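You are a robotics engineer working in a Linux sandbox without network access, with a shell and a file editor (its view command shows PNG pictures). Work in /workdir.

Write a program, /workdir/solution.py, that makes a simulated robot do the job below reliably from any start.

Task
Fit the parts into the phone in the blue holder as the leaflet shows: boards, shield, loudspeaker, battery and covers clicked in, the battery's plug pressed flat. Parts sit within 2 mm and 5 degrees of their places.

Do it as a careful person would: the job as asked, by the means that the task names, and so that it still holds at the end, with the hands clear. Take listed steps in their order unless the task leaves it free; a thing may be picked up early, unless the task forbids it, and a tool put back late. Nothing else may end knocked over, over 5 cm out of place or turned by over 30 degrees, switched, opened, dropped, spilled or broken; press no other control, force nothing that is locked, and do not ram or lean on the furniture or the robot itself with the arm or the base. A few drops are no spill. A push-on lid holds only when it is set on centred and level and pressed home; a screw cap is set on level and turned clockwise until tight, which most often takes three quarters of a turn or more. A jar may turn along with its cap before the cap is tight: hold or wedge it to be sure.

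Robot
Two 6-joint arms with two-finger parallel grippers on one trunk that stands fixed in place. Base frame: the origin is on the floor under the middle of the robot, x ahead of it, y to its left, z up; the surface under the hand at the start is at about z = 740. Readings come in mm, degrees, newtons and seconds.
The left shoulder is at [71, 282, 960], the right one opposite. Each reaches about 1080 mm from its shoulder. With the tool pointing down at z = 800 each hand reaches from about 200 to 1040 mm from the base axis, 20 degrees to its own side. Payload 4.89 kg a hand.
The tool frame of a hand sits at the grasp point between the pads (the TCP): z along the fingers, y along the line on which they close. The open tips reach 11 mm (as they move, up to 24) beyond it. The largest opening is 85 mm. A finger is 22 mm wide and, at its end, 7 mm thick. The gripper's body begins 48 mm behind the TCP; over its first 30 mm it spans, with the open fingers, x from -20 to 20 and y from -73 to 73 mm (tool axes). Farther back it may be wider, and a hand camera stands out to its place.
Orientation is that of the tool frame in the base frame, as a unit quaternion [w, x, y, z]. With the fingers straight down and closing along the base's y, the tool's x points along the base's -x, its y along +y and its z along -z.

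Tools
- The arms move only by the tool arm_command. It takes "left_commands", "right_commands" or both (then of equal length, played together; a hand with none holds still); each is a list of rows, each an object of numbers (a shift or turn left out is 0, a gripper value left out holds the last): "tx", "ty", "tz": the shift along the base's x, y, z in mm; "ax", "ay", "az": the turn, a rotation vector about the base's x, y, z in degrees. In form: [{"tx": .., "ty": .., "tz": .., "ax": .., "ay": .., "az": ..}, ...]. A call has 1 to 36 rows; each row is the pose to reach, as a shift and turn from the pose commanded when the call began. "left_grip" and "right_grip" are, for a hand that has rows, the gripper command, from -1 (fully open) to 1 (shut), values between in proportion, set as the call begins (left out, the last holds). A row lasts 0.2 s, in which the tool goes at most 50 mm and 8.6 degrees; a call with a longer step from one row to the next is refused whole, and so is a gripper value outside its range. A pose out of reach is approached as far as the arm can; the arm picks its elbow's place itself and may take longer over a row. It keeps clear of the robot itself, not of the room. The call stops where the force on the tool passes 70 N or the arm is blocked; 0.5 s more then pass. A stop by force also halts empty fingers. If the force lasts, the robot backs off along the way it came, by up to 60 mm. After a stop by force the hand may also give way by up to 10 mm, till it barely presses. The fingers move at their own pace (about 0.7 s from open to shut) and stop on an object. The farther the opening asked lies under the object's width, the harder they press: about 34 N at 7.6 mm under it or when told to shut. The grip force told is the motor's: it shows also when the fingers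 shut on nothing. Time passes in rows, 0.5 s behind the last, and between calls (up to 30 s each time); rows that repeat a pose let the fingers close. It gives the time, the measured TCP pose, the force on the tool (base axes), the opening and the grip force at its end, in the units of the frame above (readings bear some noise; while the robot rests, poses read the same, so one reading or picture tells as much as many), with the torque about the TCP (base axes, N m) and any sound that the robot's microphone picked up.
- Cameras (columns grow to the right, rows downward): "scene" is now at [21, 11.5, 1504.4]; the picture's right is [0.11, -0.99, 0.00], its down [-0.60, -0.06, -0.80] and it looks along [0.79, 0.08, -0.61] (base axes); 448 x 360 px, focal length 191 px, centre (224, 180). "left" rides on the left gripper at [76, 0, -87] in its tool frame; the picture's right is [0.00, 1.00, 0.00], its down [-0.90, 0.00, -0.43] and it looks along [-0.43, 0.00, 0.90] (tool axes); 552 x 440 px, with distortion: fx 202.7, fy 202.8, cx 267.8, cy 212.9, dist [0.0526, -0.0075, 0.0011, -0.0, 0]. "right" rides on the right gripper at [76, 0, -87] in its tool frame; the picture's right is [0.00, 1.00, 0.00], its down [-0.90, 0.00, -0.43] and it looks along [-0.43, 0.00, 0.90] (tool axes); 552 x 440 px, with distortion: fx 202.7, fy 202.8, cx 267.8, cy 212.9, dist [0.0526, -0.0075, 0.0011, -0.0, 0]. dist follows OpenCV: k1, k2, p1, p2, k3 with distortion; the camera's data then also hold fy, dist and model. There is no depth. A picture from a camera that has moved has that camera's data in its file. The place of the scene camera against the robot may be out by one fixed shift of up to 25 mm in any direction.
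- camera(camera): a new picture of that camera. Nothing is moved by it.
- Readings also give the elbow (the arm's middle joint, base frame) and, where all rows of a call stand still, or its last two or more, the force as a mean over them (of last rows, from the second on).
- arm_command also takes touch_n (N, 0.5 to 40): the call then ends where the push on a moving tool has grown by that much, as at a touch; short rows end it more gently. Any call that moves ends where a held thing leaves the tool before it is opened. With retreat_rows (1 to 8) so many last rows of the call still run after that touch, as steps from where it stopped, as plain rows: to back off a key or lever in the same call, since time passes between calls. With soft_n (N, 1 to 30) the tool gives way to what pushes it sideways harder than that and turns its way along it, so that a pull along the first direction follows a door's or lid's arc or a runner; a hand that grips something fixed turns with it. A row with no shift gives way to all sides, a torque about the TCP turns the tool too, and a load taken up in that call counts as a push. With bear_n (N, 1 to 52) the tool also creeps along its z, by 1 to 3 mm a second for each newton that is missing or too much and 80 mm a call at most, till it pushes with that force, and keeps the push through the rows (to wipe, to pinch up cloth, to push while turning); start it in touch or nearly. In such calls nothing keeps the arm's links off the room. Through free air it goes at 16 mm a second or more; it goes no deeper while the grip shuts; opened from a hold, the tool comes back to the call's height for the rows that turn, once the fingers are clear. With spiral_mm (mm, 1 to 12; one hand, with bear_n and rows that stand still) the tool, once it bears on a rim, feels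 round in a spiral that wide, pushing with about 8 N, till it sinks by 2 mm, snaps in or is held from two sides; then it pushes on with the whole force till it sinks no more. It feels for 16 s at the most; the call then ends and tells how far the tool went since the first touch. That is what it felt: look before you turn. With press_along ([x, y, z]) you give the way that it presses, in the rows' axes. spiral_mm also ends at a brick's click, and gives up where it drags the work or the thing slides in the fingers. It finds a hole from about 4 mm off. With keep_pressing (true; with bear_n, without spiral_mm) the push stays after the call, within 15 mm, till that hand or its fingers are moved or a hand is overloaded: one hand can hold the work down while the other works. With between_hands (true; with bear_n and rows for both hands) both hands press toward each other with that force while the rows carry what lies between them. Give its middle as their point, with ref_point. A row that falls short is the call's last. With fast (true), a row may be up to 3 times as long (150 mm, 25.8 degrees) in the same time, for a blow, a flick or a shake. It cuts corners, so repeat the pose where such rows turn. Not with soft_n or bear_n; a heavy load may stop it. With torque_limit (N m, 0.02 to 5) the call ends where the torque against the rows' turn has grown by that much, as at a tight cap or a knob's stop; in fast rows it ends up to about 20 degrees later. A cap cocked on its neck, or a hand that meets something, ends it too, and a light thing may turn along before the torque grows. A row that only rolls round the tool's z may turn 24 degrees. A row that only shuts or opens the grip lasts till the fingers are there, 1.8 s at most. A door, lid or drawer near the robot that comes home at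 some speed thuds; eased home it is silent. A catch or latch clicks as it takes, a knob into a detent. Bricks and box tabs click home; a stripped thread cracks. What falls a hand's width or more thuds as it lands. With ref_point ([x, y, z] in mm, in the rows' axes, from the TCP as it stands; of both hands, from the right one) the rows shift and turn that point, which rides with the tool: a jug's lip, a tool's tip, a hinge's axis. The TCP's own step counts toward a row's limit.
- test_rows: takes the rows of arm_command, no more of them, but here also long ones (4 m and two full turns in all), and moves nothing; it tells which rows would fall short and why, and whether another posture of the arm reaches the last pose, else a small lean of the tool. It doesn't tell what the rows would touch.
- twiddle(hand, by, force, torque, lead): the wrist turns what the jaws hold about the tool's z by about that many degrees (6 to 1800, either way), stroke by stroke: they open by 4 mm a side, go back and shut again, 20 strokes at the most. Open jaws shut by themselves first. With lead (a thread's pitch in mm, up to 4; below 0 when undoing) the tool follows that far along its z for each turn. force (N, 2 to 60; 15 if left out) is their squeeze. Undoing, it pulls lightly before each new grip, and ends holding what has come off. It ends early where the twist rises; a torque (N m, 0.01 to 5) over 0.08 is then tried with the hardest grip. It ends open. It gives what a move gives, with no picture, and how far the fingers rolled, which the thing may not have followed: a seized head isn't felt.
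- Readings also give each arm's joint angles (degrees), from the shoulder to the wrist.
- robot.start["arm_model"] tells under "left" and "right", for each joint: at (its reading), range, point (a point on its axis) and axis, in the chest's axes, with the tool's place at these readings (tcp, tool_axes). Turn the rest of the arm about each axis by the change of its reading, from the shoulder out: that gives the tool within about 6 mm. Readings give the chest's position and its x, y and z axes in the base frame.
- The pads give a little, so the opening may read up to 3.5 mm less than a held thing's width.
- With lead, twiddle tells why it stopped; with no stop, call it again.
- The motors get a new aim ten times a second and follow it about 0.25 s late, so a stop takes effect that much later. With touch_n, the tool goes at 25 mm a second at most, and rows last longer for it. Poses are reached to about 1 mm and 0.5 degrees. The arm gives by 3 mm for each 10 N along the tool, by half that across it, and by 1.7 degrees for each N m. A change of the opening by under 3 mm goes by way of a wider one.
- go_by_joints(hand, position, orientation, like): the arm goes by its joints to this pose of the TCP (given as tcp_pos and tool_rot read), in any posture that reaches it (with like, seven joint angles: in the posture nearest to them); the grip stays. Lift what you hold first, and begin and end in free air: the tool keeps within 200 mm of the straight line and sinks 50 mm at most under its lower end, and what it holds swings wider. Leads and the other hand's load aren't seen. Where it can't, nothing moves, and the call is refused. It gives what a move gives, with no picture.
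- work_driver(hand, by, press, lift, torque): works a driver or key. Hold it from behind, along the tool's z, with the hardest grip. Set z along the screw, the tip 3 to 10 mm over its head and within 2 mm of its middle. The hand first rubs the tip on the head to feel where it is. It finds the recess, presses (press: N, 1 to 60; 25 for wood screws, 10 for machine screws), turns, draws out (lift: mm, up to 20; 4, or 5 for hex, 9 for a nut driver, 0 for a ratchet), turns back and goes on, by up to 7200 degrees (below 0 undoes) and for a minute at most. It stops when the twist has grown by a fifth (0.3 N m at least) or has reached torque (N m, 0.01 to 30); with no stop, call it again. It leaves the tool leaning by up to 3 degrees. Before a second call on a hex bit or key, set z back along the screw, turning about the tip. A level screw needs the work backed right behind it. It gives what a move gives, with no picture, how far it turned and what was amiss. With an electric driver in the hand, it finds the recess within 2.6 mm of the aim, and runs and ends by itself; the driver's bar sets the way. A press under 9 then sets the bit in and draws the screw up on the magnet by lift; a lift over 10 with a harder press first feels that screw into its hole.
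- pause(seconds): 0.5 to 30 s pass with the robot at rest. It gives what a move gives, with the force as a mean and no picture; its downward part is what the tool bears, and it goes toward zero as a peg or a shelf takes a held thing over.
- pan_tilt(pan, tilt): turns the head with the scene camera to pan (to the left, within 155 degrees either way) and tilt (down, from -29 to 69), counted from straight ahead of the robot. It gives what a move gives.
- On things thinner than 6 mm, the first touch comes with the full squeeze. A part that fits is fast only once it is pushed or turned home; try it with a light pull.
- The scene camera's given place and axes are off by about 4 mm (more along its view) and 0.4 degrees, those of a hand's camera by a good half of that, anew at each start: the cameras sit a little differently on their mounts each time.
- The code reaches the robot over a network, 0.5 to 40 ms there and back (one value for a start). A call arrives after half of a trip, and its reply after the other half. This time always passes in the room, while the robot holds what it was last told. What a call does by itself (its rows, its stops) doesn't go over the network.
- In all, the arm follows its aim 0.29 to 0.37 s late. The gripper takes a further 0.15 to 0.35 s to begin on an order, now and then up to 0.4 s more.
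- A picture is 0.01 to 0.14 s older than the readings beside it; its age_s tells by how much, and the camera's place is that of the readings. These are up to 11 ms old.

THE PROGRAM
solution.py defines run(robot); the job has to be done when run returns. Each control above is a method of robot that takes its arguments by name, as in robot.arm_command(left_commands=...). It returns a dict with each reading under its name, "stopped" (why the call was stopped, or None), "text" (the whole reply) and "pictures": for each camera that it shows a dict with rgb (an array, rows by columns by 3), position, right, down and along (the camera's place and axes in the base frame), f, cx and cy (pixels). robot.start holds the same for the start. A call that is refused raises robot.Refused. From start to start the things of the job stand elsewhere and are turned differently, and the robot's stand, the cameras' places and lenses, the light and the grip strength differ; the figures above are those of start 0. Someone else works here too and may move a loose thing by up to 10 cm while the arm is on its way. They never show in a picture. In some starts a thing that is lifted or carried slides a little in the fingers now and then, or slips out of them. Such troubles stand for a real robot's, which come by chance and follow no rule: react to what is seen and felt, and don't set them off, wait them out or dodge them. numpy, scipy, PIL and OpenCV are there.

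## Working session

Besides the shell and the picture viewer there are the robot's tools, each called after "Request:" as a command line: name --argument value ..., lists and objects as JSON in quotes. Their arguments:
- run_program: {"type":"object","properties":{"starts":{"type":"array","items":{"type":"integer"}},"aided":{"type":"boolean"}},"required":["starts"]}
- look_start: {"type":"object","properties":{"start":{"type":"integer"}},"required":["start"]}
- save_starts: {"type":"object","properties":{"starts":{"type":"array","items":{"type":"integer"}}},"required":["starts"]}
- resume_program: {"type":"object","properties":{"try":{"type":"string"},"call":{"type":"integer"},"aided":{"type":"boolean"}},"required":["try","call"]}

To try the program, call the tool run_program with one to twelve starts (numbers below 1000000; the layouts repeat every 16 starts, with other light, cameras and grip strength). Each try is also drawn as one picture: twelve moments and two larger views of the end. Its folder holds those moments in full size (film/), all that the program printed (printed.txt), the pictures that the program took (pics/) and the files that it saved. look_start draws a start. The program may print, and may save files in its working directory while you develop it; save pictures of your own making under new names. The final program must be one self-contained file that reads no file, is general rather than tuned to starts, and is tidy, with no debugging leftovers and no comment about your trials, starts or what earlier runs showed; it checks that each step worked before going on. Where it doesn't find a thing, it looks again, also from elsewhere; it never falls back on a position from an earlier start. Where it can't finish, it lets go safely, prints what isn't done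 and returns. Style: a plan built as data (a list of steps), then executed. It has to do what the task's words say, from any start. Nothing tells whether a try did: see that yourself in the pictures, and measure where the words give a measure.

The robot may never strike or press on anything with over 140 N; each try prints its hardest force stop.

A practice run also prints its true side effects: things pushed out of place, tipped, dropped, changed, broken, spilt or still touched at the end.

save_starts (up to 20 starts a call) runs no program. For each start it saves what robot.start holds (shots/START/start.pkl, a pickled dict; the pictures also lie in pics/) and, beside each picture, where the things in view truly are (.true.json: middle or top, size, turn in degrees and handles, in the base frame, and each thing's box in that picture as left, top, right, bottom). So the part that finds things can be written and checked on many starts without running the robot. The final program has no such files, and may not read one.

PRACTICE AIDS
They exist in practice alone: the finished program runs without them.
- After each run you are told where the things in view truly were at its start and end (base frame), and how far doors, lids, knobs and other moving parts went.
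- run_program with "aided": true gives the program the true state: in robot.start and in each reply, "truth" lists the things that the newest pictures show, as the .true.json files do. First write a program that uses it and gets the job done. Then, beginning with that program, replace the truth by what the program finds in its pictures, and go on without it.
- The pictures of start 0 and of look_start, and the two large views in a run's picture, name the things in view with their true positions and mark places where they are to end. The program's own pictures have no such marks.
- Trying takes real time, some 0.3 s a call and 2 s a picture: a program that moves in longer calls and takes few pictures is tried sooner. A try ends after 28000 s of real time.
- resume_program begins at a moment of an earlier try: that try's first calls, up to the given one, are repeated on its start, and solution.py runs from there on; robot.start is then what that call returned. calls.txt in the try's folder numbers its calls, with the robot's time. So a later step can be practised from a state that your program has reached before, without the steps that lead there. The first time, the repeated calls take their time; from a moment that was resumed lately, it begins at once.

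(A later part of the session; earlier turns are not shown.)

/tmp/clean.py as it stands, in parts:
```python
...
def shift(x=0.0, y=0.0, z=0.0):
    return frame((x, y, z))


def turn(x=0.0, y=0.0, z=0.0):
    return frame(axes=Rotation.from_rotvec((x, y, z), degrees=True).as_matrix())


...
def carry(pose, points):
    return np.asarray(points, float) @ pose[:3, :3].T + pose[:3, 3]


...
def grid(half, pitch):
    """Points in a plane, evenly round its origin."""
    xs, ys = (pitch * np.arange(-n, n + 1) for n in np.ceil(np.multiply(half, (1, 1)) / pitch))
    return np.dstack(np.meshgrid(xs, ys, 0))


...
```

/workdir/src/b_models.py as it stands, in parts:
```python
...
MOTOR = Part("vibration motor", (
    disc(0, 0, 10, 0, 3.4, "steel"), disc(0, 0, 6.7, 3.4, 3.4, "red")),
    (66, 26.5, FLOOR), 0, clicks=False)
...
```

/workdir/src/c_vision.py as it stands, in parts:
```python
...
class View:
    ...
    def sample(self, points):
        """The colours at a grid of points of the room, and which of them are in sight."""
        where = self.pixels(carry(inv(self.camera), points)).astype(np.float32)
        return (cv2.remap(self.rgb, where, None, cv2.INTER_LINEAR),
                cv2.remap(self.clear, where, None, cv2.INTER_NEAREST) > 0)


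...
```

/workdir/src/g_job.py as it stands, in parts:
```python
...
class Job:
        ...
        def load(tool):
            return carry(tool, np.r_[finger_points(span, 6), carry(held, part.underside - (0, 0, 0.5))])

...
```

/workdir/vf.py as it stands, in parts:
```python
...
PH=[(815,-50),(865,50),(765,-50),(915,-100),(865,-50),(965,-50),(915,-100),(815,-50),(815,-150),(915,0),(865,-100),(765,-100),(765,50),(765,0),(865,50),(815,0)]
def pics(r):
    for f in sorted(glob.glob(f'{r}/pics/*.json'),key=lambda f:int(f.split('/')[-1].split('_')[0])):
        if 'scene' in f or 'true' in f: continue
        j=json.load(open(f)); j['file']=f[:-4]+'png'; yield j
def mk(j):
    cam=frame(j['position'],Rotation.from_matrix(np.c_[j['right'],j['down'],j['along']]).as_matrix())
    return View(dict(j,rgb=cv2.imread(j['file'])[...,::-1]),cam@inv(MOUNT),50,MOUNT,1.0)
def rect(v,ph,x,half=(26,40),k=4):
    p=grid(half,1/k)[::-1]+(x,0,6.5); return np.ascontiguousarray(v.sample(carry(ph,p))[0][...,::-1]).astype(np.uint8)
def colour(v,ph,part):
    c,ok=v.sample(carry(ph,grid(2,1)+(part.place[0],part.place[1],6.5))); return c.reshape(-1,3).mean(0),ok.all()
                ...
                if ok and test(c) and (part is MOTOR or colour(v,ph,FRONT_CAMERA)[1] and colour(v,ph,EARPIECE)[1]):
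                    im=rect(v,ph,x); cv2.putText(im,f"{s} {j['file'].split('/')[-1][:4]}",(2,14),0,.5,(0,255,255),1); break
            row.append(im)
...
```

Request:
run_program --starts '[112,113,114,115,116,117,118,119,124,125,126,127]'

```text
start 112: the program ran to its end; ended at 889 s after 552 calls; force stops 0; side effects: none; picture: runs/036_start112/film.png
truly, at the start (base frame, mm): main camera middle [699.0, 189.0, 755.0], turned -93.0 degrees; wide camera middle [768.0, 240.0, 755.0], turned -107.0 degrees; front camera middle [690.0, 131.0, 754.0], turned -95.0 degrees; earpiece middle [709.0, 250.0, 754.0], turned -104.0 degrees; main board middle [759.0, 183.0, 754.0], turned -96.0 degrees; copper shield can middle [749.0, 122.0, 752.0], turned -103.0 degrees; charging board middle [870.0, -320.0, 754.0], turned -98.0 degrees; loudspeaker box middle [883.0, -267.0, 754.0], turned -109.0 degrees; yellow-edged phone battery middle [777.0, -280.0, 754.0], turned -101.0 degrees; main board cover middle [834.0, 197.0, 752.0], turned -102.0 degrees; white antenna cover middle [857.0, -377.0, 752.0], turned -99.0 degrees; steel heater tube middle [745.0, 355.0, 789.0], turned -90.0 degrees; empty phone frame middle [815.0, -50.0, 754.0], turned -90.0 degrees; knurled ring nut middle [670.0, 365.0, 747.0], turned -90.0 degrees; battery parts board middle [826.0, -310.0, 746.0], turned -103.0 degrees; small parts board middle [770.0, 177.0, 746.0], turned -99.0 degrees
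truly, at the end (base frame, mm): main camera middle [789.0, 20.0, 756.0], turned -90.0 degrees; wide camera middle [789.0, 1.0, 756.0], turned -89.0 degrees; charging board middle [820.0, -116.0, 755.0], turned -91.0 degrees; loudspeaker box middle [793.0, -116.0, 756.0], turned -89.0 degrees; yellow-edged phone battery middle [815.0, -59.0, 755.0], turned -90.0 degrees; main board cover middle [823.0, 7.0, 757.0], turned -90.0 degrees; white antenna cover middle [827.0, -116.0, 757.0], turned -90.0 degrees; knurled ring nut middle [670.0, 365.0, 747.0], turned -90.0 degrees; steel heater tube middle [745.0, 355.0, 789.0], turned -90.0 degrees; heater stand middle [805.0, 355.0, 753.0], turned -90.0 degrees; battery parts board middle [826.0, -310.0, 746.0], turned -103.0 degrees; purple cloth middle [835.0, -628.0, 761.0], its own corners [[761.0, -582.0, 747.0], [826.0, -646.0, 740.0], [792.0, -677.0, 758.0], [861.0, -537.0, 742.0]], 24% lying open; small parts board middle [770.0, 177.0, 746.0], turned -99.0 degrees; red scrap tray middle [815.0, 675.0, 754.0], turned -87.0 degrees
truly, parts that move: battery ribbon plug turns from 0 (shut) to 70 (open) degrees: 45 at the start, -2 to 45 on the way, -2 at the end
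All parts are fitted and the plug is flat.

start 113: the program ran to its end; ended at 930 s after 585 calls; force stops 0; side effects: none; picture: runs/036_start113/film.png
truly, at the start (base frame, mm): main camera middle [735.0, 256.0, 755.0], turned -79.0 degrees; wide camera middle [789.0, 324.0, 755.0], turned -93.0 degrees; earpiece middle [729.0, 318.0, 754.0], turned -90.0 degrees; main board middle [795.0, 266.0, 754.0], turned -82.0 degrees; copper shield can middle [801.0, 204.0, 752.0], turned -89.0 degrees; charging board middle [822.0, -160.0, 754.0], turned -92.0 degrees; loudspeaker box middle [828.0, -106.0, 754.0], turned -103.0 degrees; yellow-edged phone battery middle [724.0, -131.0, 754.0], turned -95.0 degrees; main board cover middle [864.0, 299.0, 752.0], turned -88.0 degrees; white antenna cover middle [815.0, -218.0, 752.0], turned -93.0 degrees; steel heater tube middle [795.0, 455.0, 789.0], turned -90.0 degrees; knurled ring nut middle [720.0, 465.0, 747.0], turned -90.0 degrees; new heater middle [855.0, 455.0, 782.0], turned -90.0 degrees; battery parts board middle [777.0, -155.0, 746.0], turned -97.0 degrees; heater stand middle [855.0, 455.0, 753.0], turned -90.0 degrees; small parts board middle [807.0, 263.0, 746.0], turned -85.0 degrees
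truly, at the end (base frame, mm): main camera middle [839.0, 120.0, 756.0], turned -90.0 degrees; wide camera middle [839.0, 101.0, 756.0], turned -91.0 degrees; charging board middle [870.0, -16.0, 755.0], turned -90.0 degrees; loudspeaker box middle [843.0, -16.0, 756.0], turned -91.0 degrees; yellow-edged phone battery middle [865.0, 41.0, 755.0], turned -90.0 degrees; main board cover middle [873.0, 107.0, 757.0], turned -90.0 degrees; white antenna cover middle [877.0, -16.0, 757.0], turned -90.0 degrees; knurled ring nut middle [720.0, 465.0, 747.0], turned -90.0 degrees; steel heater tube middle [795.0, 455.0, 789.0], turned -90.0 degrees; new heater middle [855.0, 455.0, 782.0], turned -90.0 degrees; heater stand middle [855.0, 455.0, 753.0], turned -90.0 degrees; small parts board middle [807.0, 263.0, 746.0], turned -85.0 degrees; purple cloth middle [885.0, -528.0, 761.0], its own corners [[811.0, -482.0, 747.0], [876.0, -546.0, 740.0], [842.0, -577.0, 758.0], [911.0, -437.0, 742.0]], 24% lying open; battery parts board middle [777.0, -155.0, 746.0], turned -97.0 degrees
truly, parts that move: battery ribbon plug turns from 0 (shut) to 70 (open) degrees: 45 at the start, -2 to 45 on the way, -2 at the end
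The yellow-edged phone battery: stopped in row 1 (right hand): the held thing left the tool. Looking again.
All parts are fitted and the plug is flat.

start 114: the program ran to its end; ended at 892 s after 569 calls; force stops 0; side effects: none; picture: runs/036_start114/film.png
truly, at the start (base frame, mm): main camera middle [669.0, 146.0, 755.0], turned -58.0 degrees; wide camera middle [695.0, 229.0, 755.0], turned -72.0 degrees; front camera middle [695.0, 95.0, 754.0], turned -60.0 degrees; earpiece middle [641.0, 202.0, 754.0], turned -69.0 degrees; main board middle [721.0, 177.0, 754.0], turned -61.0 degrees; copper shield can middle [748.0, 121.0, 752.0], turned -68.0 degrees; charging board middle [825.0, -257.0, 754.0], turned -73.0 degrees; loudspeaker box middle [814.0, -204.0, 754.0], turned -84.0 degrees; yellow-edged phone battery middle [724.0, -261.0, 754.0], turned -76.0 degrees; main board cover middle [774.0, 232.0, 752.0], turned -67.0 degrees; white antenna cover middle [838.0, -314.0, 752.0], turned -74.0 degrees; steel heater tube middle [695.0, 355.0, 789.0], turned -90.0 degrees; knurled ring nut middle [620.0, 365.0, 747.0], turned -90.0 degrees; new heater middle [755.0, 355.0, 782.0], turned -90.0 degrees; small parts board middle [733.0, 179.0, 746.0], turned -64.0 degrees; heater stand middle [755.0, 355.0, 753.0], turned -90.0 degrees
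truly, at the end (base frame, mm): main camera middle [739.0, 20.0, 756.0], turned -90.0 degrees; wide camera middle [739.0, 1.0, 756.0], turned -90.0 degrees; charging board middle [770.0, -116.0, 755.0], turned -90.0 degrees; loudspeaker box middle [743.0, -116.0, 756.0], turned -89.0 degrees; yellow-edged phone battery middle [765.0, -59.0, 755.0], turned -90.0 degrees; main board cover middle [773.0, 7.0, 757.0], turned -90.0 degrees; white antenna cover middle [777.0, -116.0, 757.0], turned -90.0 degrees; steel heater tube middle [695.0, 355.0, 789.0], turned -90.0 degrees; knurled ring nut middle [620.0, 365.0, 747.0], turned -90.0 degrees; new heater middle [755.0, 355.0, 782.0], turned -90.0 degrees; heater stand middle [755.0, 355.0, 753.0], turned -90.0 degrees; battery parts board middle [781.0, -267.0, 746.0], turned -78.0 degrees; purple cloth middle [785.0, -628.0, 761.0], its own corners [[711.0, -582.0, 747.0], [776.0, -646.0, 740.0], [742.0, -677.0, 758.0], [811.0, -537.0, 742.0]], 24% lying open; red scrap tray middle [765.0, 675.0, 754.0], turned -87.0 degrees; small parts board middle [733.0, 179.0, 746.0], turned -64.0 degrees
truly, parts that move: battery ribbon plug turns from 0 (shut) to 70 (open) degrees: 45 at the start, -2 to 45 on the way, -2 at the end
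All parts are fitted and the plug is flat.

start 115: the program ran to its end; ended at 935 s after 626 calls; force stops 0; side effects: none; picture: runs/036_start115/film.png
truly, at the start (base frame, mm): main camera middle [753.0, 135.0, 755.0], turned -83.0 degrees; wide camera middle [812.0, 198.0, 755.0], turned -97.0 degrees; front camera middle [755.0, 77.0, 754.0], turned -85.0 degrees; earpiece middle [752.0, 196.0, 754.0], turned -94.0 degrees; main board middle [813.0, 140.0, 754.0], turned -86.0 degrees; copper shield can middle [815.0, 78.0, 752.0], turned -93.0 degrees; charging board middle [971.0, -359.0, 754.0], turned -85.0 degrees; loudspeaker box middle [971.0, -304.0, 754.0], turned -96.0 degrees; yellow-edged phone battery middle [871.0, -340.0, 754.0], turned -88.0 degrees; main board cover middle [885.0, 168.0, 752.0], turned -92.0 degrees; white antenna cover middle [970.0, -417.0, 752.0], turned -86.0 degrees; knurled ring nut middle [770.0, 315.0, 747.0], turned -90.0 degrees; steel heater tube middle [845.0, 305.0, 789.0], turned -90.0 degrees; new heater middle [905.0, 305.0, 782.0], turned -90.0 degrees; small parts board middle [825.0, 136.0, 746.0], turned -89.0 degrees; heater stand middle [905.0, 305.0, 753.0], turned -90.0 degrees
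truly, at the end (base frame, mm): main camera middle [889.0, -30.0, 756.0], turned -90.0 degrees; wide camera middle [888.0, -50.0, 756.0], turned -90.0 degrees; charging board middle [920.0, -166.0, 755.0], turned -90.0 degrees; loudspeaker box middle [893.0, -166.0, 756.0], turned -90.0 degrees; yellow-edged phone battery middle [915.0, -109.0, 755.0], turned -90.0 degrees; main board cover middle [923.0, -43.0, 757.0], turned -90.0 degrees; white antenna cover middle [927.0, -166.0, 757.0], turned -89.0 degrees; knurled ring nut middle [770.0, 315.0, 747.0], turned -90.0 degrees; steel heater tube middle [845.0, 305.0, 789.0], turned -90.0 degrees; new heater middle [905.0, 305.0, 782.0], turned -90.0 degrees
truly, parts that move: battery ribbon plug turns from 0 (shut) to 70 (open) degrees: 45 at the start, -2 to 45 on the way, -2 at the end
All parts are fitted and the plug is flat.

start 116: the program ran to its end; ended at 950 s after 610 calls; force stops 0; side effects: none; picture: runs/036_start116/film.png
truly, at the start (base frame, mm): main camera middle [729.0, 196.0, 755.0], turned -92.0 degrees; wide camera middle [796.0, 249.0, 755.0], turned -106.0 degrees; earpiece middle [737.0, 257.0, 754.0], turned -103.0 degrees; main board middle [789.0, 191.0, 754.0], turned -95.0 degrees; copper shield can middle [780.0, 130.0, 752.0], turned -102.0 degrees; charging board middle [906.0, -270.0, 754.0], turned -78.0 degrees; loudspeaker box middle [899.0, -215.0, 754.0], turned -89.0 degrees; yellow-edged phone battery middle [804.0, -265.0, 754.0], turned -81.0 degrees; main board cover middle [863.0, 207.0, 752.0], turned -101.0 degrees; white antenna cover middle [913.0, -327.0, 752.0], turned -79.0 degrees; knurled ring nut middle [720.0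, 365.0, 747.0], turned -90.0 degrees; steel heater tube middle [795.0, 355.0, 789.0], turned -90.0 degrees; new heater middle [855.0, 355.0, 782.0], turned -90.0 degrees; small parts board middle [800.0, 186.0, 746.0], turned -98.0 degrees; heater stand middle [855.0, 355.0, 753.0], turned -90.0 degrees; burnt heater middle [915.0, 355.0, 782.0], turned -90.0 degrees
truly, at the end (base frame, mm): main camera middle [838.0, 20.0, 756.0], turned -90.0 degrees; wide camera middle [838.0, 1.0, 756.0], turned -90.0 degrees; charging board middle [870.0, -116.0, 755.0], turned -90.0 degrees; loudspeaker box middle [843.0, -116.0, 756.0], turned -90.0 degrees; yellow-edged phone battery middle [865.0, -59.0, 755.0], turned -90.0 degrees; main board cover middle [873.0, 7.0, 757.0], turned -90.0 degrees; white antenna cover middle [877.0, -116.0, 757.0], turned -90.0 degrees; knurled ring nut middle [720.0, 365.0, 747.0], turned -90.0 degrees; steel heater tube middle [795.0, 355.0, 789.0], turned -90.0 degrees; new heater middle [855.0, 355.0, 782.0], turned -90.0 degrees; heater stand middle [855.0, 355.0, 753.0], turned -90.0 degrees; battery parts board middle [861.0, -276.0, 746.0], turned -83.0 degrees; burnt heater middle [915.0, 355.0, 782.0], turned -90.0 degrees; small parts board middle [800.0, 183.0, 746.0], turned -98.0 degrees
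truly, parts that move: battery ribbon plug turns from 0 (shut) to 70 (open) degrees: 45 at the start, -2 to 45 on the way, -2 at the end
The main board: stopped in row 4 (left hand): the held thing left the tool. Looking again.
The copper shield can: stopped in row 8 (left hand): the held thing left the tool. Looking again.
All parts are fitted and the plug is flat.

start 117: the program ran to its end; ended at 994 s after 641 calls; force stops 0; side effects: none; picture: runs/036_start117/film.png
truly, at the start (base frame, mm): main camera middle [798.0, 200.0, 755.0], turned -84.0 degrees; wide camera middle [858.0, 262.0, 755.0], turned -98.0 degrees; front camera middle [798.0, 142.0, 754.0], turned -86.0 degrees; earpiece middle [798.0, 262.0, 754.0], turned -95.0 degrees; main board middle [858.0, 204.0, 754.0], turned -87.0 degrees; copper shield can middle [858.0, 142.0, 752.0], turned -94.0 degrees; charging board middle [975.0, -271.0, 754.0], turned -64.0 degrees; loudspeaker box middle [955.0, -220.0, 754.0], turned -75.0 degrees; yellow-edged phone battery middle [875.0, -291.0, 754.0], turned -67.0 degrees; main board cover middle [930.0, 230.0, 752.0], turned -93.0 degrees; white antenna cover middle [996.0, -325.0, 752.0], turned -65.0 degrees; steel heater tube middle [895.0, 355.0, 789.0], turned -90.0 degrees; knurled ring nut middle [820.0, 365.0, 747.0], turned -90.0 degrees; new heater middle [955.0, 355.0, 782.0], turned -90.0 degrees; small parts board middle [870.0, 200.0, 746.0], turned -90.0 degrees; heater stand middle [955.0, 355.0, 753.0], turned -90.0 degrees
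truly, at the end (base frame, mm): main camera middle [939.0, 20.0, 756.0], turned -90.0 degrees; wide camera middle [939.0, 1.0, 756.0], turned -90.0 degrees; charging board middle [970.0, -116.0, 755.0], turned -88.0 degrees; loudspeaker box middle [943.0, -116.0, 756.0], turned -90.0 degrees; yellow-edged phone battery middle [965.0, -59.0, 755.0], turned -90.0 degrees; main board cover middle [973.0, 7.0, 757.0], turned -90.0 degrees; white antenna cover middle [977.0, -116.0, 757.0], turned -90.0 degrees; knurled ring nut middle [820.0, 365.0, 747.0], turned -90.0 degrees; steel heater tube middle [895.0, 355.0, 789.0], turned -90.0 degrees
truly, parts that move: battery ribbon plug turns from 0 (shut) to 70 (open) degrees: 45 at the start, -2 to 45 on the way, -2 at the end
The wide camera: stopped in row 16 (left hand): the held thing left the tool. Looking again.
All parts are fitted and the plug is flat.

start 118: the program ran to its end; ended at 937 s after 634 calls; force stops 0; side effects: none; picture: runs/036_start118/film.png
truly, at the start (base frame, mm): main camera middle [788.0, 123.0, 755.0], turned -90.0 degrees; wide camera middle [854.0, 178.0, 755.0], turned -104.0 degrees; front camera middle [781.0, 66.0, 754.0], turned -92.0 degrees; earpiece middle [794.0, 185.0, 754.0], turned -101.0 degrees; main board middle [848.0, 121.0, 754.0], turned -93.0 degrees; copper shield can middle [841.0, 59.0, 752.0], turned -100.0 degrees; charging board middle [978.0, -315.0, 754.0], turned -73.0 degrees; loudspeaker box middle [967.0, -261.0, 754.0], turned -84.0 degrees; yellow-edged phone battery middle [877.0, -318.0, 754.0], turned -76.0 degrees; main board cover middle [922.0, 139.0, 752.0], turned -99.0 degrees; white antenna cover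 middle [990.0, -372.0, 752.0], turned -74.0 degrees; knurled ring nut middle [770.0, 315.0, 747.0], turned -90.0 degrees; steel heater tube middle [845.0, 305.0, 789.0], turned -90.0 degrees; small parts board middle [859.0, 115.0, 746.0], turned -96.0 degrees; new heater middle [905.0, 305.0, 782.0], turned -90.0 degrees; heater stand middle [905.0, 305.0, 753.0], turned -90.0 degrees
truly, at the end (base frame, mm): main camera middle [889.0, -30.0, 756.0], turned -90.0 degrees; wide camera middle [889.0, -49.0, 756.0], turned -90.0 degrees; charging board middle [920.0, -166.0, 755.0], turned -90.0 degrees; loudspeaker box middle [893.0, -166.0, 756.0], turned -89.0 degrees; yellow-edged phone battery middle [915.0, -109.0, 755.0], turned -90.0 degrees; main board cover middle [923.0, -43.0, 757.0], turned -90.0 degrees; white antenna cover middle [927.0, -166.0, 757.0], turned -90.0 degrees; knurled ring nut middle [770.0, 315.0, 747.0], turned -90.0 degrees; steel heater tube middle [845.0, 305.0, 789.0], turned -90.0 degrees; new heater middle [905.0, 305.0, 782.0], turned -90.0 degrees
truly, parts that move: battery ribbon plug turns from 0 (shut) to 70 (open) degrees: 45 at the start, -2 to 45 on the way, -2 at the end
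All parts are fitted and the plug is flat.

start 119: the program ran to its end; ended at 813 s after 532 calls; force stops 0; side effects: none; picture: runs/036_start119/film.png
truly, at the start (base frame, mm): main camera middle [666.0, 171.0, 755.0], turned -69.0 degrees; wide camera middle [708.0, 246.0, 755.0], turned -83.0 degrees; front camera middle [681.0, 115.0, 754.0], turned -71.0 degrees; earpiece middle [650.0, 231.0, 754.0], turned -80.0 degrees; vibration motor middle [807.0, 156.0, 754.0], turned -75.0 degrees; main board middle [723.0, 190.0, 754.0], turned -72.0 degrees; copper shield can middle [739.0, 130.0, 752.0], turned -79.0 degrees; charging board middle [809.0, -263.0, 754.0], turned -91.0 degrees; loudspeaker box middle [815.0, -208.0, 754.0], turned -102.0 degrees; yellow-edged phone battery middle [711.0, -234.0, 754.0], turned -94.0 degrees; main board cover middle [786.0, 234.0, 752.0], turned -78.0 degrees; white antenna cover middle [803.0, -320.0, 752.0], turned -92.0 degrees; steel heater tube middle [745.0, 355.0, 789.0], turned -90.0 degrees; knurled ring nut middle [670.0, 365.0, 747.0], turned -90.0 degrees; new heater middle [805.0, 355.0, 782.0], turned -90.0 degrees; small parts board middle [736.0, 189.0, 746.0], turned -75.0 degrees
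truly, at the end (base frame, mm): main camera middle [789.0, 20.0, 756.0], turned -90.0 degrees; wide camera middle [789.0, 1.0, 756.0], turned -90.0 degrees; charging board middle [820.0, -116.0, 755.0], turned -90.0 degrees; loudspeaker box middle [793.0, -116.0, 756.0], turned -90.0 degrees; yellow-edged phone battery middle [815.0, -59.0, 755.0], turned -90.0 degrees; main board cover middle [823.0, 7.0, 757.0], turned -90.0 degrees; white antenna cover middle [827.0, -116.0, 757.0], turned -89.0 degrees; knurled ring nut middle [670.0, 365.0, 747.0], turned -90.0 degrees; steel heater tube middle [745.0, 355.0, 789.0], turned -90.0 degrees; new heater middle [805.0, 355.0, 782.0], turned -90.0 degrees; heater stand middle [805.0, 355.0, 753.0], turned -90.0 degrees; battery parts board middle [764.0, -258.0, 746.0], turned -96.0 degrees; burnt heater middle [865.0, 355.0, 782.0], turned -90.0 degrees; small parts board middle [736.0, 189.0, 746.0], turned -75.0 degrees; purple cloth middle [835.0, -628.0, 761.0], its own corners [[761.0, -582.0, 747.0], [826.0, -646.0, 740.0], [792.0, -677.0, 758.0], [861.0, -537.0, 742.0]], 24% lying open; red scrap tray middle [815.0, 675.0, 754.0], turned -87.0 degrees
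truly, parts that move: battery ribbon plug turns from 0 (shut) to 70 (open) degrees: 45 at the start, -2 to 45 on the way, -1.3 at the end
All parts are fitted and the plug is flat.

start 124: the program ran to its end; ended at 906 s after 603 calls; force stops 0; side effects: none; picture: runs/036_start124/film.png
truly, at the start (base frame, mm): main camera middle [674.0, 314.0, 755.0], turned -102.0 degrees; wide camera middle [750.0, 355.0, 755.0], turned -116.0 degrees; front camera middle [657.0, 259.0, 754.0], turned -104.0 degrees; earpiece middle [693.0, 373.0, 754.0], turned -113.0 degrees; main board middle [733.0, 300.0, 754.0], turned -105.0 degrees; copper shield can middle [714.0, 240.0, 752.0], turned -112.0 degrees; charging board middle [790.0, -182.0, 754.0], turned -68.0 degrees; loudspeaker box middle [773.0, -129.0, 754.0], turned -79.0 degrees; yellow-edged phone battery middle [689.0, -195.0, 754.0], turned -71.0 degrees; main board cover middle [809.0, 303.0, 752.0], turned -111.0 degrees; white antenna cover middle [807.0, -237.0, 752.0], turned -69.0 degrees; steel heater tube middle [695.0, 455.0, 789.0], turned -90.0 degrees; knurled ring nut middle [620.0, 465.0, 747.0], turned -90.0 degrees; new heater middle [755.0, 455.0, 782.0], turned -90.0 degrees; heater stand middle [755.0, 455.0, 753.0], turned -90.0 degrees; burnt heater middle [815.0, 455.0, 782.0], turned -90.0 degrees
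truly, at the end (base frame, mm): main camera middle [739.0, 121.0, 756.0], turned -90.0 degrees; wide camera middle [739.0, 101.0, 756.0], turned -90.0 degrees; charging board middle [770.0, -16.0, 755.0], turned -90.0 degrees; loudspeaker box middle [743.0, -16.0, 756.0], turned -90.0 degrees; yellow-edged phone battery middle [765.0, 41.0, 755.0], turned -90.0 degrees; main board cover middle [773.0, 107.0, 757.0], turned -91.0 degrees; white antenna cover middle [777.0, -16.0, 757.0], turned -90.0 degrees; steel heater tube middle [695.0, 455.0, 789.0], turned -90.0 degrees; knurled ring nut middle [620.0, 465.0, 747.0], turned -90.0 degrees; new heater middle [755.0, 455.0, 782.0], turned -90.0 degrees; heater stand middle [755.0, 455.0, 753.0], turned -90.0 degrees; burnt heater middle [815.0, 455.0, 782.0], turned -90.0 degrees; purple cloth middle [785.0, -528.0, 761.0], its own corners [[711.0, -482.0, 747.0], [776.0, -546.0, 740.0], [742.0, -577.0, 758.0], [811.0, -437.0, 742.0]], 24% lying open; small parts board middle [743.0, 292.0, 746.0], turned -108.0 degrees; battery parts board middle [747.0, -195.0, 746.0], turned -73.0 degrees
truly, parts that move: battery ribbon plug turns from 0 (shut) to 70 (open) degrees: 45 at the start, -2 to 45 on the way, -2 at the end
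The yellow-edged phone battery: the fingers did not close on it. Looking again.
All parts are fitted and the plug is flat.

start 125: the program ran to its end; ended at 910 s after 588 calls; force stops 0; side effects: none; picture: runs/036_start125/film.png
truly, at the start (base frame, mm): main camera middle [619.0, 261.0, 755.0], turned -103.0 degrees; wide camera middle [696.0, 300.0, 755.0], turned -117.0 degrees; front camera middle [601.0, 206.0, 754.0], turned -105.0 degrees; earpiece middle [639.0, 320.0, 754.0], turned -114.0 degrees; vibration motor middle [729.0, 171.0, 754.0], turned -109.0 degrees; main board middle [678.0, 245.0, 754.0], turned -106.0 degrees; copper shield can middle [658.0, 187.0, 752.0], turned -113.0 degrees; charging board middle [751.0, -238.0, 754.0], turned -83.0 degrees; loudspeaker box middle [749.0, -183.0, 754.0], turned -94.0 degrees; yellow-edged phone battery middle [651.0, -223.0, 754.0], turned -86.0 degrees; main board cover middle [754.0, 247.0, 752.0], turned -112.0 degrees; white antenna cover middle [754.0, -296.0, 752.0], turned -84.0 degrees; steel heater tube middle [695.0, 405.0, 789.0], turned -90.0 degrees; new heater middle [755.0, 405.0, 782.0], turned -90.0 degrees; knurled ring nut middle [620.0, 415.0, 747.0], turned -90.0 degrees; battery ribbon plug middle [655.0, -175.0, 761.0], turned to 45.0 degrees (shut 0.0, open 70.0)
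truly, at the end (base frame, mm): main camera middle [739.0, 70.0, 756.0], turned -90.0 degrees; wide camera middle [739.0, 51.0, 756.0], turned -90.0 degrees; charging board middle [770.0, -66.0, 755.0], turned -90.0 degrees; loudspeaker box middle [743.0, -66.0, 756.0], turned -90.0 degrees; yellow-edged phone battery middle [765.0, -9.0, 755.0], turned -90.0 degrees; main board cover middle [773.0, 57.0, 757.0], turned -90.0 degrees; white antenna cover middle [777.0, -66.0, 757.0], turned -90.0 degrees; steel heater tube middle [695.0, 405.0, 789.0], turned -90.0 degrees; knurled ring nut middle [620.0, 415.0, 747.0], turned -90.0 degrees; new heater middle [755.0, 405.0, 782.0], turned -90.0 degrees; heater stand middle [755.0, 405.0, 753.0], turned -90.0 degrees; burnt heater middle [815.0, 405.0, 782.0], turned -90.0 degrees; small parts board middle [686.0, 238.0, 746.0], turned -109.0 degrees; battery parts board middle [706.0, -239.0, 746.0], turned -88.0 degrees; purple cloth middle [785.0, -578.0, 761.0], its own corners [[711.0, -532.0, 747.0], [776.0, -596.0, 740.0], [742.0, -627.0, 758.0], [811.0, -487.0, 742.0]], 24% lying open; red scrap tray middle [765.0, 725.0, 754.0], turned -87.0 degrees
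truly, parts that move: battery ribbon plug turns from 0 (shut) to 70 (open) degrees: 45 at the start, -2 to 45 on the way, -2 at the end
The copper shield can: the fingers did not close on it. Looking again.
All parts are fitted and the plug is flat.

start 126: the program ran to its end; ended at 946 s after 624 calls; force stops 0; side effects: none; picture: runs/036_start126/film.png
truly, at the start (base frame, mm): main camera middle [736.0, 245.0, 755.0], turned -74.0 degrees; wide camera middle [784.0, 317.0, 755.0], turned -88.0 degrees; front camera middle [746.0, 188.0, 754.0], turned -76.0 degrees; earpiece middle [725.0, 306.0, 754.0], turned -85.0 degrees; main board middle [794.0, 260.0, 754.0], turned -77.0 degrees; copper shield can middle [805.0, 199.0, 752.0], turned -84.0 degrees; charging board middle [871.0, -185.0, 754.0], turned -86.0 degrees; loudspeaker box middle [872.0, -130.0, 754.0], turned -97.0 degrees; yellow-edged phone battery middle [771.0, -165.0, 754.0], turned -89.0 degrees; main board cover middle [861.0, 298.0, 752.0], turned -83.0 degrees; white antenna cover middle [870.0, -243.0, 752.0], turned -87.0 degrees; battery parts board middle [826.0, -184.0, 746.0], turned -91.0 degrees; knurled ring nut middle [720.0, 465.0, 747.0], turned -90.0 degrees; steel heater tube middle [795.0, 455.0, 789.0], turned -90.0 degrees; empty phone frame middle [865.0, 50.0, 754.0], turned -90.0 degrees; small parts board middle [807.0, 258.0, 746.0], turned -80.0 degrees
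truly, at the end (base frame, mm): main camera middle [839.0, 120.0, 756.0], turned -90.0 degrees; wide camera middle [839.0, 101.0, 756.0], turned -91.0 degrees; charging board middle [870.0, -16.0, 755.0], turned -91.0 degrees; loudspeaker box middle [843.0, -16.0, 756.0], turned -90.0 degrees; yellow-edged phone battery middle [865.0, 41.0, 755.0], turned -90.0 degrees; main board cover middle [873.0, 107.0, 757.0], turned -90.0 degrees; white antenna cover middle [877.0, -16.0, 757.0], turned -90.0 degrees; steel heater tube middle [795.0, 455.0, 789.0], turned -90.0 degrees; heater stand middle [855.0, 455.0, 753.0], turned -90.0 degrees; small parts board middle [807.0, 258.0, 746.0], turned -80.0 degrees; purple cloth middle [885.0, -528.0, 761.0], its own corners [[811.0, -482.0, 747.0], [876.0, -546.0, 740.0], [842.0, -577.0, 758.0], [911.0, -437.0, 742.0]], 24% lying open
truly, parts that move: battery ribbon plug turns from 0 (shut) to 70 (open) degrees: 45 at the start, -2 to 45 on the way, -2 at the end
All parts are fitted and the plug is flat.

start 127: the program ran to its end; ended at 919 s after 607 calls; force stops 0; side effects: none; picture: runs/036_start127/film.png
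truly, at the start (base frame, mm): main camera middle [730.0, 223.0, 755.0], turned -82.0 degrees; wide camera middle [788.0, 288.0, 755.0], turned -96.0 degrees; front camera middle [732.0, 166.0, 754.0], turned -84.0 degrees; earpiece middle [728.0, 285.0, 754.0], turned -93.0 degrees; main board middle [790.0, 230.0, 754.0], turned -85.0 degrees; copper shield can middle [792.0, 168.0, 752.0], turned -92.0 degrees; charging board middle [800.0, -263.0, 754.0], turned -91.0 degrees; loudspeaker box middle [805.0, -208.0, 754.0], turned -102.0 degrees; yellow-edged phone battery middle [702.0, -234.0, 754.0], turned -94.0 degrees; main board cover middle [861.0, 258.0, 752.0], turned -91.0 degrees; white antenna cover middle [793.0, -320.0, 752.0], turned -92.0 degrees; steel heater tube middle [745.0, 405.0, 789.0], turned -90.0 degrees; new heater middle [805.0, 405.0, 782.0], turned -90.0 degrees; knurled ring nut middle [670.0, 415.0, 747.0], turned -90.0 degrees; burnt heater middle [865.0, 405.0, 782.0], turned -90.0 degrees; heater stand middle [805.0, 405.0, 753.0], turned -90.0 degrees
truly, at the end (base frame, mm): main camera middle [790.0, 70.0, 756.0], turned -90.0 degrees; wide camera middle [789.0, 51.0, 756.0], turned -89.0 degrees; charging board middle [820.0, -66.0, 755.0], turned -90.0 degrees; loudspeaker box middle [793.0, -66.0, 756.0], turned -90.0 degrees; yellow-edged phone battery middle [815.0, -9.0, 755.0], turned -90.0 degrees; main board cover middle [823.0, 57.0, 757.0], turned -90.0 degrees; white antenna cover middle [827.0, -66.0, 757.0], turned -87.0 degrees; knurled ring nut middle [670.0, 415.0, 747.0], turned -90.0 degrees; steel heater tube middle [745.0, 405.0, 789.0], turned -90.0 degrees; heater stand middle [805.0, 405.0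, 753.0], turned -90.0 degrees; battery parts board middle [755.0, -258.0, 746.0], turned -96.0 degrees; purple cloth middle [835.0, -578.0, 761.0], its own corners [[761.0, -532.0, 747.0], [826.0, -596.0, 740.0], [792.0, -627.0, 758.0], [861.0, -487.0, 742.0]], 24% lying open; small parts board middle [802.0, 226.0, 746.0], turned -88.0 degrees
truly, parts that move: battery ribbon plug turns from 0 (shut) to 70 (open) degrees: 45 at the start, -2 to 45 on the way, -2 at the end
All parts are fitted and the plug is flat.
```

```bash
cd /workdir && cp solution.py old/clean_036.py && mkdir -p old/src9 && cp src/*.py old/src9/ && python3 vf.py 036
```

```text
(no output)
```

View /workdir/runs/036_start127/film.png

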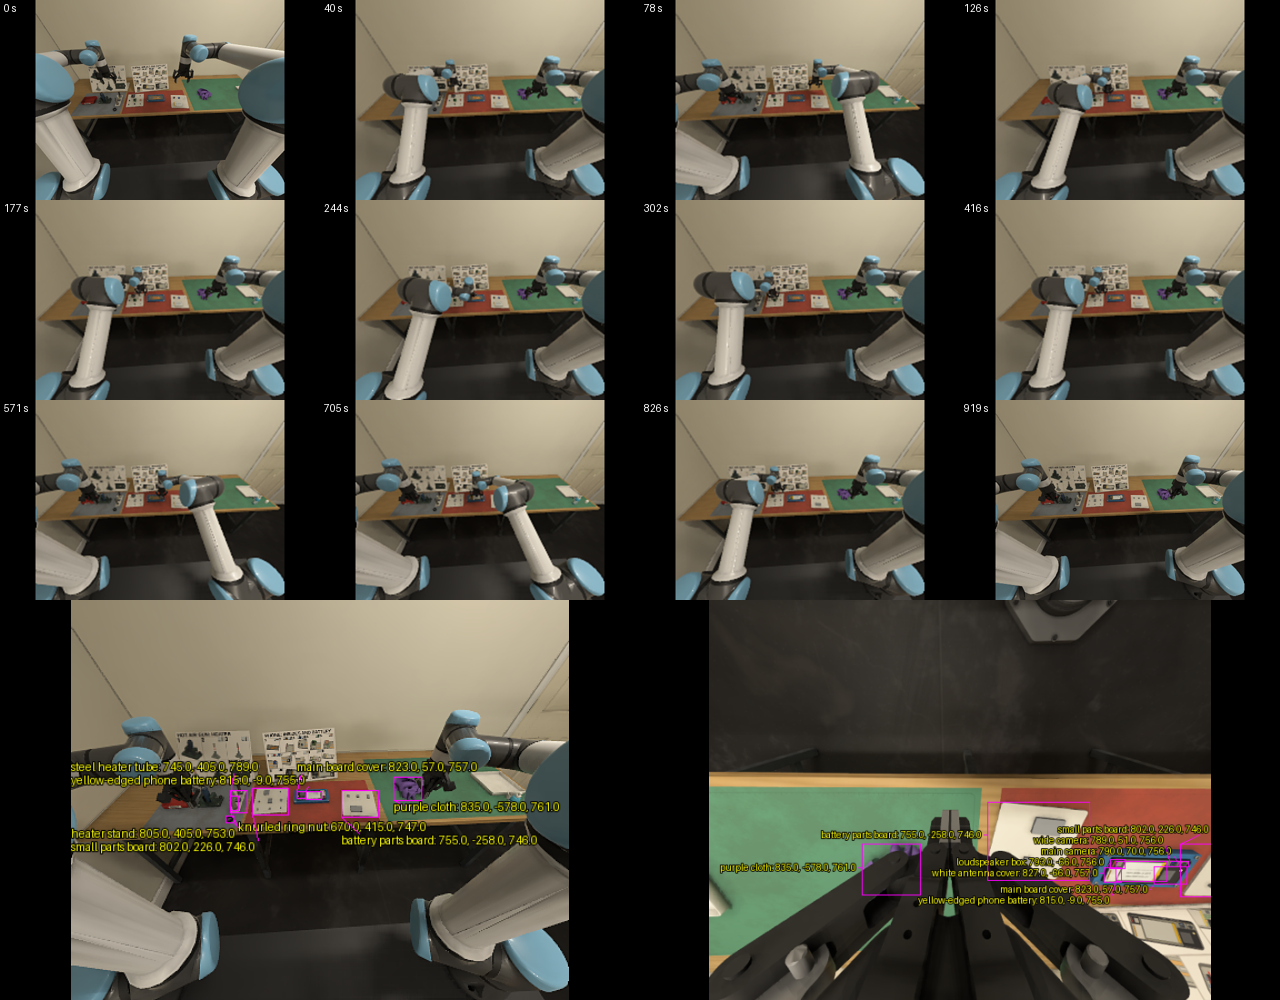

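View /workdir/pics/hidden.png

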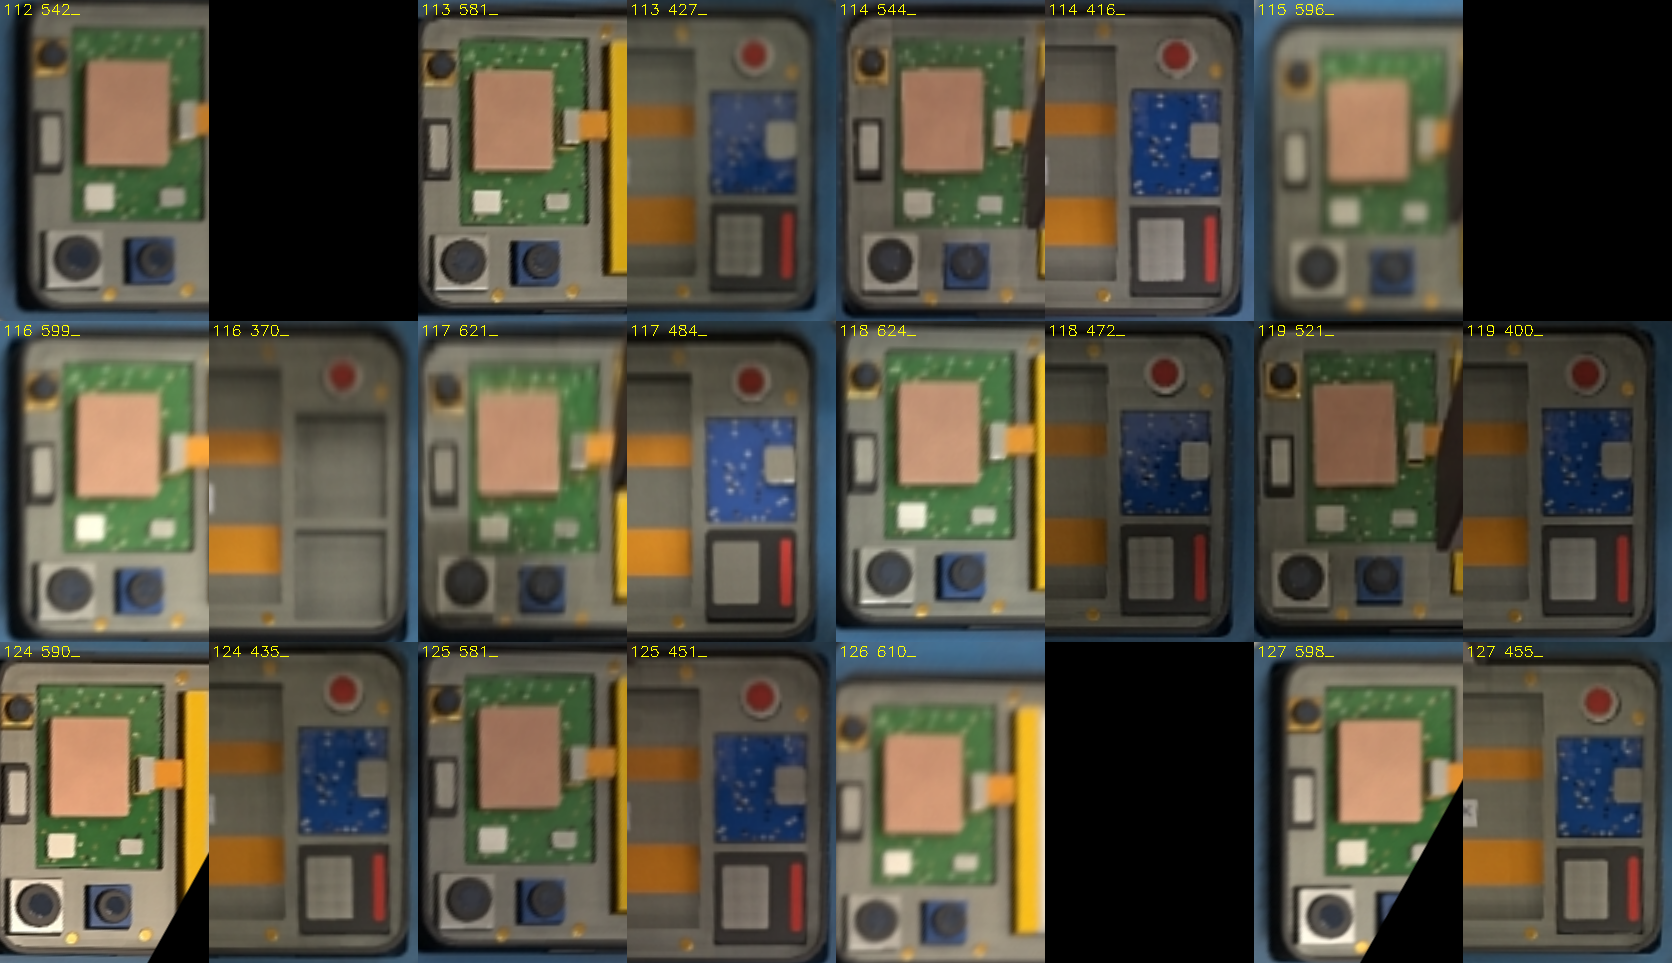

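```bash
cd /workdir && cat > vf2.py <<'E'
from vf import *
tiles=[]
for s in (112,115,116,126):
    r=f'runs/036_start{s}'; ph=shift(*PH[s%16],750)@turn(z=-90)
    got=[]
    for j in pics(r):
        if j['position'][2]>930 or norm(np.array(j['position'][:2])+(70,0)-carry(ph,MOTOR.place)[:2])>110: continue
        v=mk(j); c,ok=colour(v,ph,MOTOR)
        if ok and c[0]>1.3*c[1]: got.append(j)
    for j in got[-2:]:
        im=rect(mk(j),ph,60); cv2.putText(im,f"{s} {j['file'].split('/')[-1][:4]}",(2,14),0,.5,(0,255,255),1); tiles.append(im)
cv2.imwrite('pics/hidden_motor.png',np.hstack(tiles))
E
python3 vf2.py; for s in 124 125; do echo == $s; cat runs/036_start$s/printed.txt; head -3 runs/036_start$s/calls.txt; done; cat calls.py pq.sh
```

```text
== 124
The yellow-edged phone battery: the fingers did not close on it. Looking again.
All parts are fitted and the plug is flat.
1 2.8 s arm_command
2 5.4 s arm_command
3 7.8 s arm_command
== 125
The copper shield can: the fingers did not close on it. Looking again.
All parts are fitted and the plug is flat.
1 2.3 s arm_command
2 4.8 s arm_command
3 7.2 s arm_command
import pickle,sys,numpy as np
C=pickle.load(open(f'/workdir/runs/{sys.argv[1]}/calls.pkl','rb')); a,b=map(int,sys.argv[2].split('-'))
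for n,name,k,r in C:
    if a<=n<=b:
        if name!='arm_command': print(n,name); continue
        s='left' if 'left_commands' in k else 'right'; rows=k[s+'_commands']
        print(n,len(rows),[round(v,1) for v in rows[-1].values()],{a:(round(85*(1-b)/2,1) if 'grip' in a else b) for a,b in k.items() if 'commands' not in a},r['clock'],r[s+'_tcp_pos'],r[s+'_wrist_force'],r[s+'_grip_width'],r[s+'_gripper_force'],(r['stopped'] or '')[:70],r.get('heard',''))
grep -a -v '^$' runs/$1/printed.txt | awk -F'[][]' -v a=$2 -v b=$3 '/^\[/{n=$2+0} n>=a&&n<=b' | sed -E 's/(front|wide|main) camera|earpiece|vibration mot(o|or)//; s/ tilt 0//g; s/\[74[0-9], 7[45][0-9]\]//; s/  */ /g; s/grounded True/G/; s/grounded False/-/; s/. Looking again.//' | cut -c1-110
```

View /workdir/pics/hidden_motor.png

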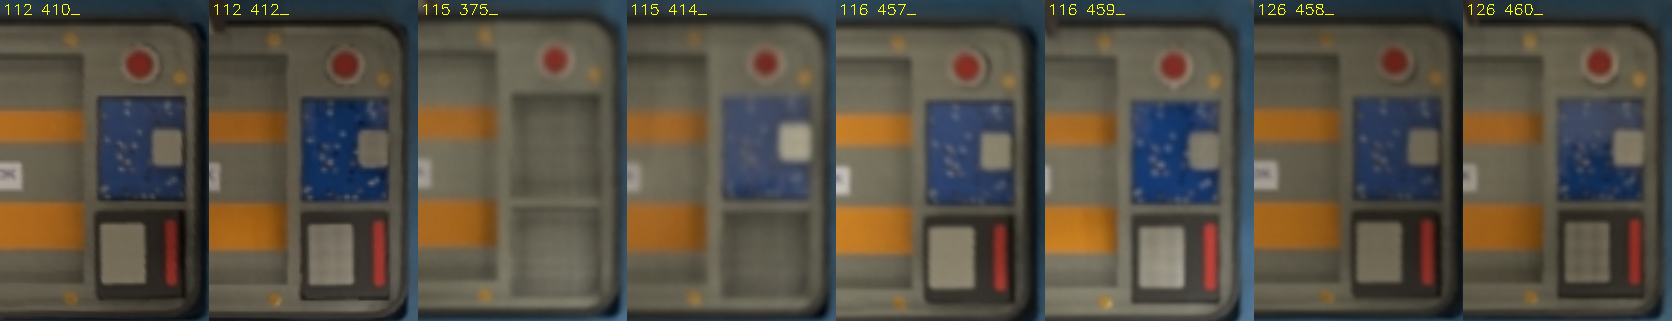

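```bash
cd /workdir && python3 - <<'E'
import pickle,glob,numpy as np,collections
for r in sorted(glob.glob('runs/036_*')):
    try: C=pickle.load(open(r+'/calls.pkl','rb'))
    except Exception as e: print(r,'no pkl'); continue
    print(r,len(C))
E
ls runs/036_start124; grep -v -E '^[0-9]+ [0-9.]+ s (arm_command|camera)$' runs/036_start124/calls.txt | head -20; sed -n 1,400p runs/036_start124/calls.txt | tail -5
```

```text
runs/036_start112 no pkl
runs/036_start113 no pkl
runs/036_start114 no pkl
runs/036_start115 no pkl
runs/036_start116 no pkl
runs/036_start117 no pkl
runs/036_start118 no pkl
runs/036_start119 no pkl
runs/036_start124 no pkl
runs/036_start125 no pkl
runs/036_start126 no pkl
runs/036_start127 no pkl
calls.txt
film
film.png
pics
printed.txt
solution.py
396 589.2 s arm_command
397 590.0 s arm_command
398 592.5 s arm_command
399 592.5 s camera
400 594.3 s arm_command
```

```bash
cd /workdir && cat src/[a-g]_*.py | cmp - solution.py && echo same; grep -n -E 'open\(|imwrite|pickle|truth|\.json|np\.save|np\.load|TODO|debug' solution.py; grep -n 'print(' solution.py; awk 'length>120' solution.py | wc -l; python3 -m pyflakes solution.py 2>&1 | head; grep -n '#' solution.py | grep -v -- '-----'; wc -l solution.py
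```

```text
same
1302:                print(f"The {part.name}: {trouble}. Looking again.")
1384:            print(f"Could not {step.words}: {trouble}.")
1385:            print("Not done: " + "; ".join(left.words for left in PLAN[number:]) + ".")
1388:        print("All parts are fitted and the plug is flat.")
1393:        print(f"Could not take the hand away: {trouble}.")
0
python3.13: No module named pyflakes
73:# A rounded box between two heights. It is a flat patch where they are equal,
74:# and a pocket where its face lies under its base.
86:    blocks: tuple           # the first one is the body
87:    place: tuple            # where its origin belongs, in the phone's axes
88:    period: int = 360       # the turn after which it looks the same; 0 if it is round
90:    spurs: tuple = ()       # what stands up from it while it is loose
114:GREY = 64               # the phone's frame, on the same scale
117:BENCH, BOARD, POST = -10.0, -5.0, 2.0               # heights in the phone's axes
119:PLAY = 0.35             # between a part and the walls of its pocket
120:AJAR = 1.4              # how high a part rests on its catches before it clicks in
202:SHELL = (Block(0, 0, 197.5, 105.5, 6, BENCH, 3.9), *HOLDER[1:],        # the holder, with a margin
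205:PAD = 11.0              # half the width of a finger
207:MOUNT = shift(75.7, 0, -86.8) @ turn(y=-25.5) @ turn(z=90)      # the hand camera on the tool
218:CELL = 10               # pictures are compared in square cells of this many pixels
219:GRAIN = 6.0             # the variance of a pixel that no model explains
220:FLAT = (0, 1, 5)        # the freedoms of a thing that lies at a known height
570:ARM_SPAN = 803.0        # shoulder to wrist, with the elbow still a little bent
571:STEEPEST = 42           # the lean at which the hand camera still clears the bench
572:CLEAR_HEIGHT = BENCH_HEIGHT + 33        # fingertips at this height pass over the work
678:            if moved(start, way / 2)[0, 0] > 0.5:       # the wrist cannot turn round by the far side
788:Grip = namedtuple("Grip", "cost tool side span depth")      # the tool's pose is in the part's axes
789:Grasp = namedtuple("Grasp", "cost hand tool grip grounded goal")    # the goal is where it takes the part
791:ROOM = 6                # how much wider than a part the fingers are as they come down
827:    hands: list             # the handier one first
830:    spare: np.ndarray       # open ground on which the part can be turned and gripped anew
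831:    tried: list             # the tool's poses in earlier attempts
942:SURE, LIKELY = 0.22, 0.08       # likenesses
944:WORK_AREA = (180, 350)          # half its depth and half its width
946:STATIONS = ((-50, -30), (20, 70), (-70, 170), (-60, 290), (40, 210))    # ahead of and beside the phone
947:CALIBRATION = ((0, 0, 70), (-75, 0, 30), (-25, 22, 35), (25, 0, 30), (75, 0, 30))   # spin, lean, height
963:        self.holder = None      # the pose of the holder and of the phone in it
964:        self.overview = {}      # each hand's first views of the bench
966:        self.posts = {}         # where each part lay at first
967:        self.waiting = {}       # the parts that are still there
968:        self.last_seen = None   # where the part being fitted is thought to be
1101:        if part not in PARTS:       # a rim can look like an overturned part, but then mostly aslant or afloat
1393 solution.py
```

```bash
cd /workdir && cat > vf3.py <<'E'
from vf import *
rows=[]
for s,c,half,k,lo in ((124,(689,-195),(110,110),1.2,440),(125,(658,187),(110,110),1.2,200)):
    r=f'runs/036_start{s}'; t=[]
    for j in pics(r):
        n=int(j['file'].split('/')[-1].split('_')[0])
        if n<lo or j['position'][2]>930 or norm(np.array(j['position'][:2])+(76,0)-c)>(90 if s==124 else 40): continue
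        v=mk(j); p=grid(half,1/k)[::-1]+(*c,755)
        im=np.ascontiguousarray(v.sample(p)[0][...,::-1]).astype(np.uint8)
        cv2.drawMarker(im,(im.shape[1]//2,im.shape[0]//2),(0,0,255),0,8)
        cv2.putText(im,f"{s} {n}",(2,14),0,.5,(0,255,255),1); t.append(im)
    t=t[:6]
    while len(t)<6: t.append(t[0]*0)
    rows.append(np.hstack(t))
cv2.imwrite('pics/missed.png',np.vstack(rows))
E
python3 vf3.py
```

```text
(no output)
```

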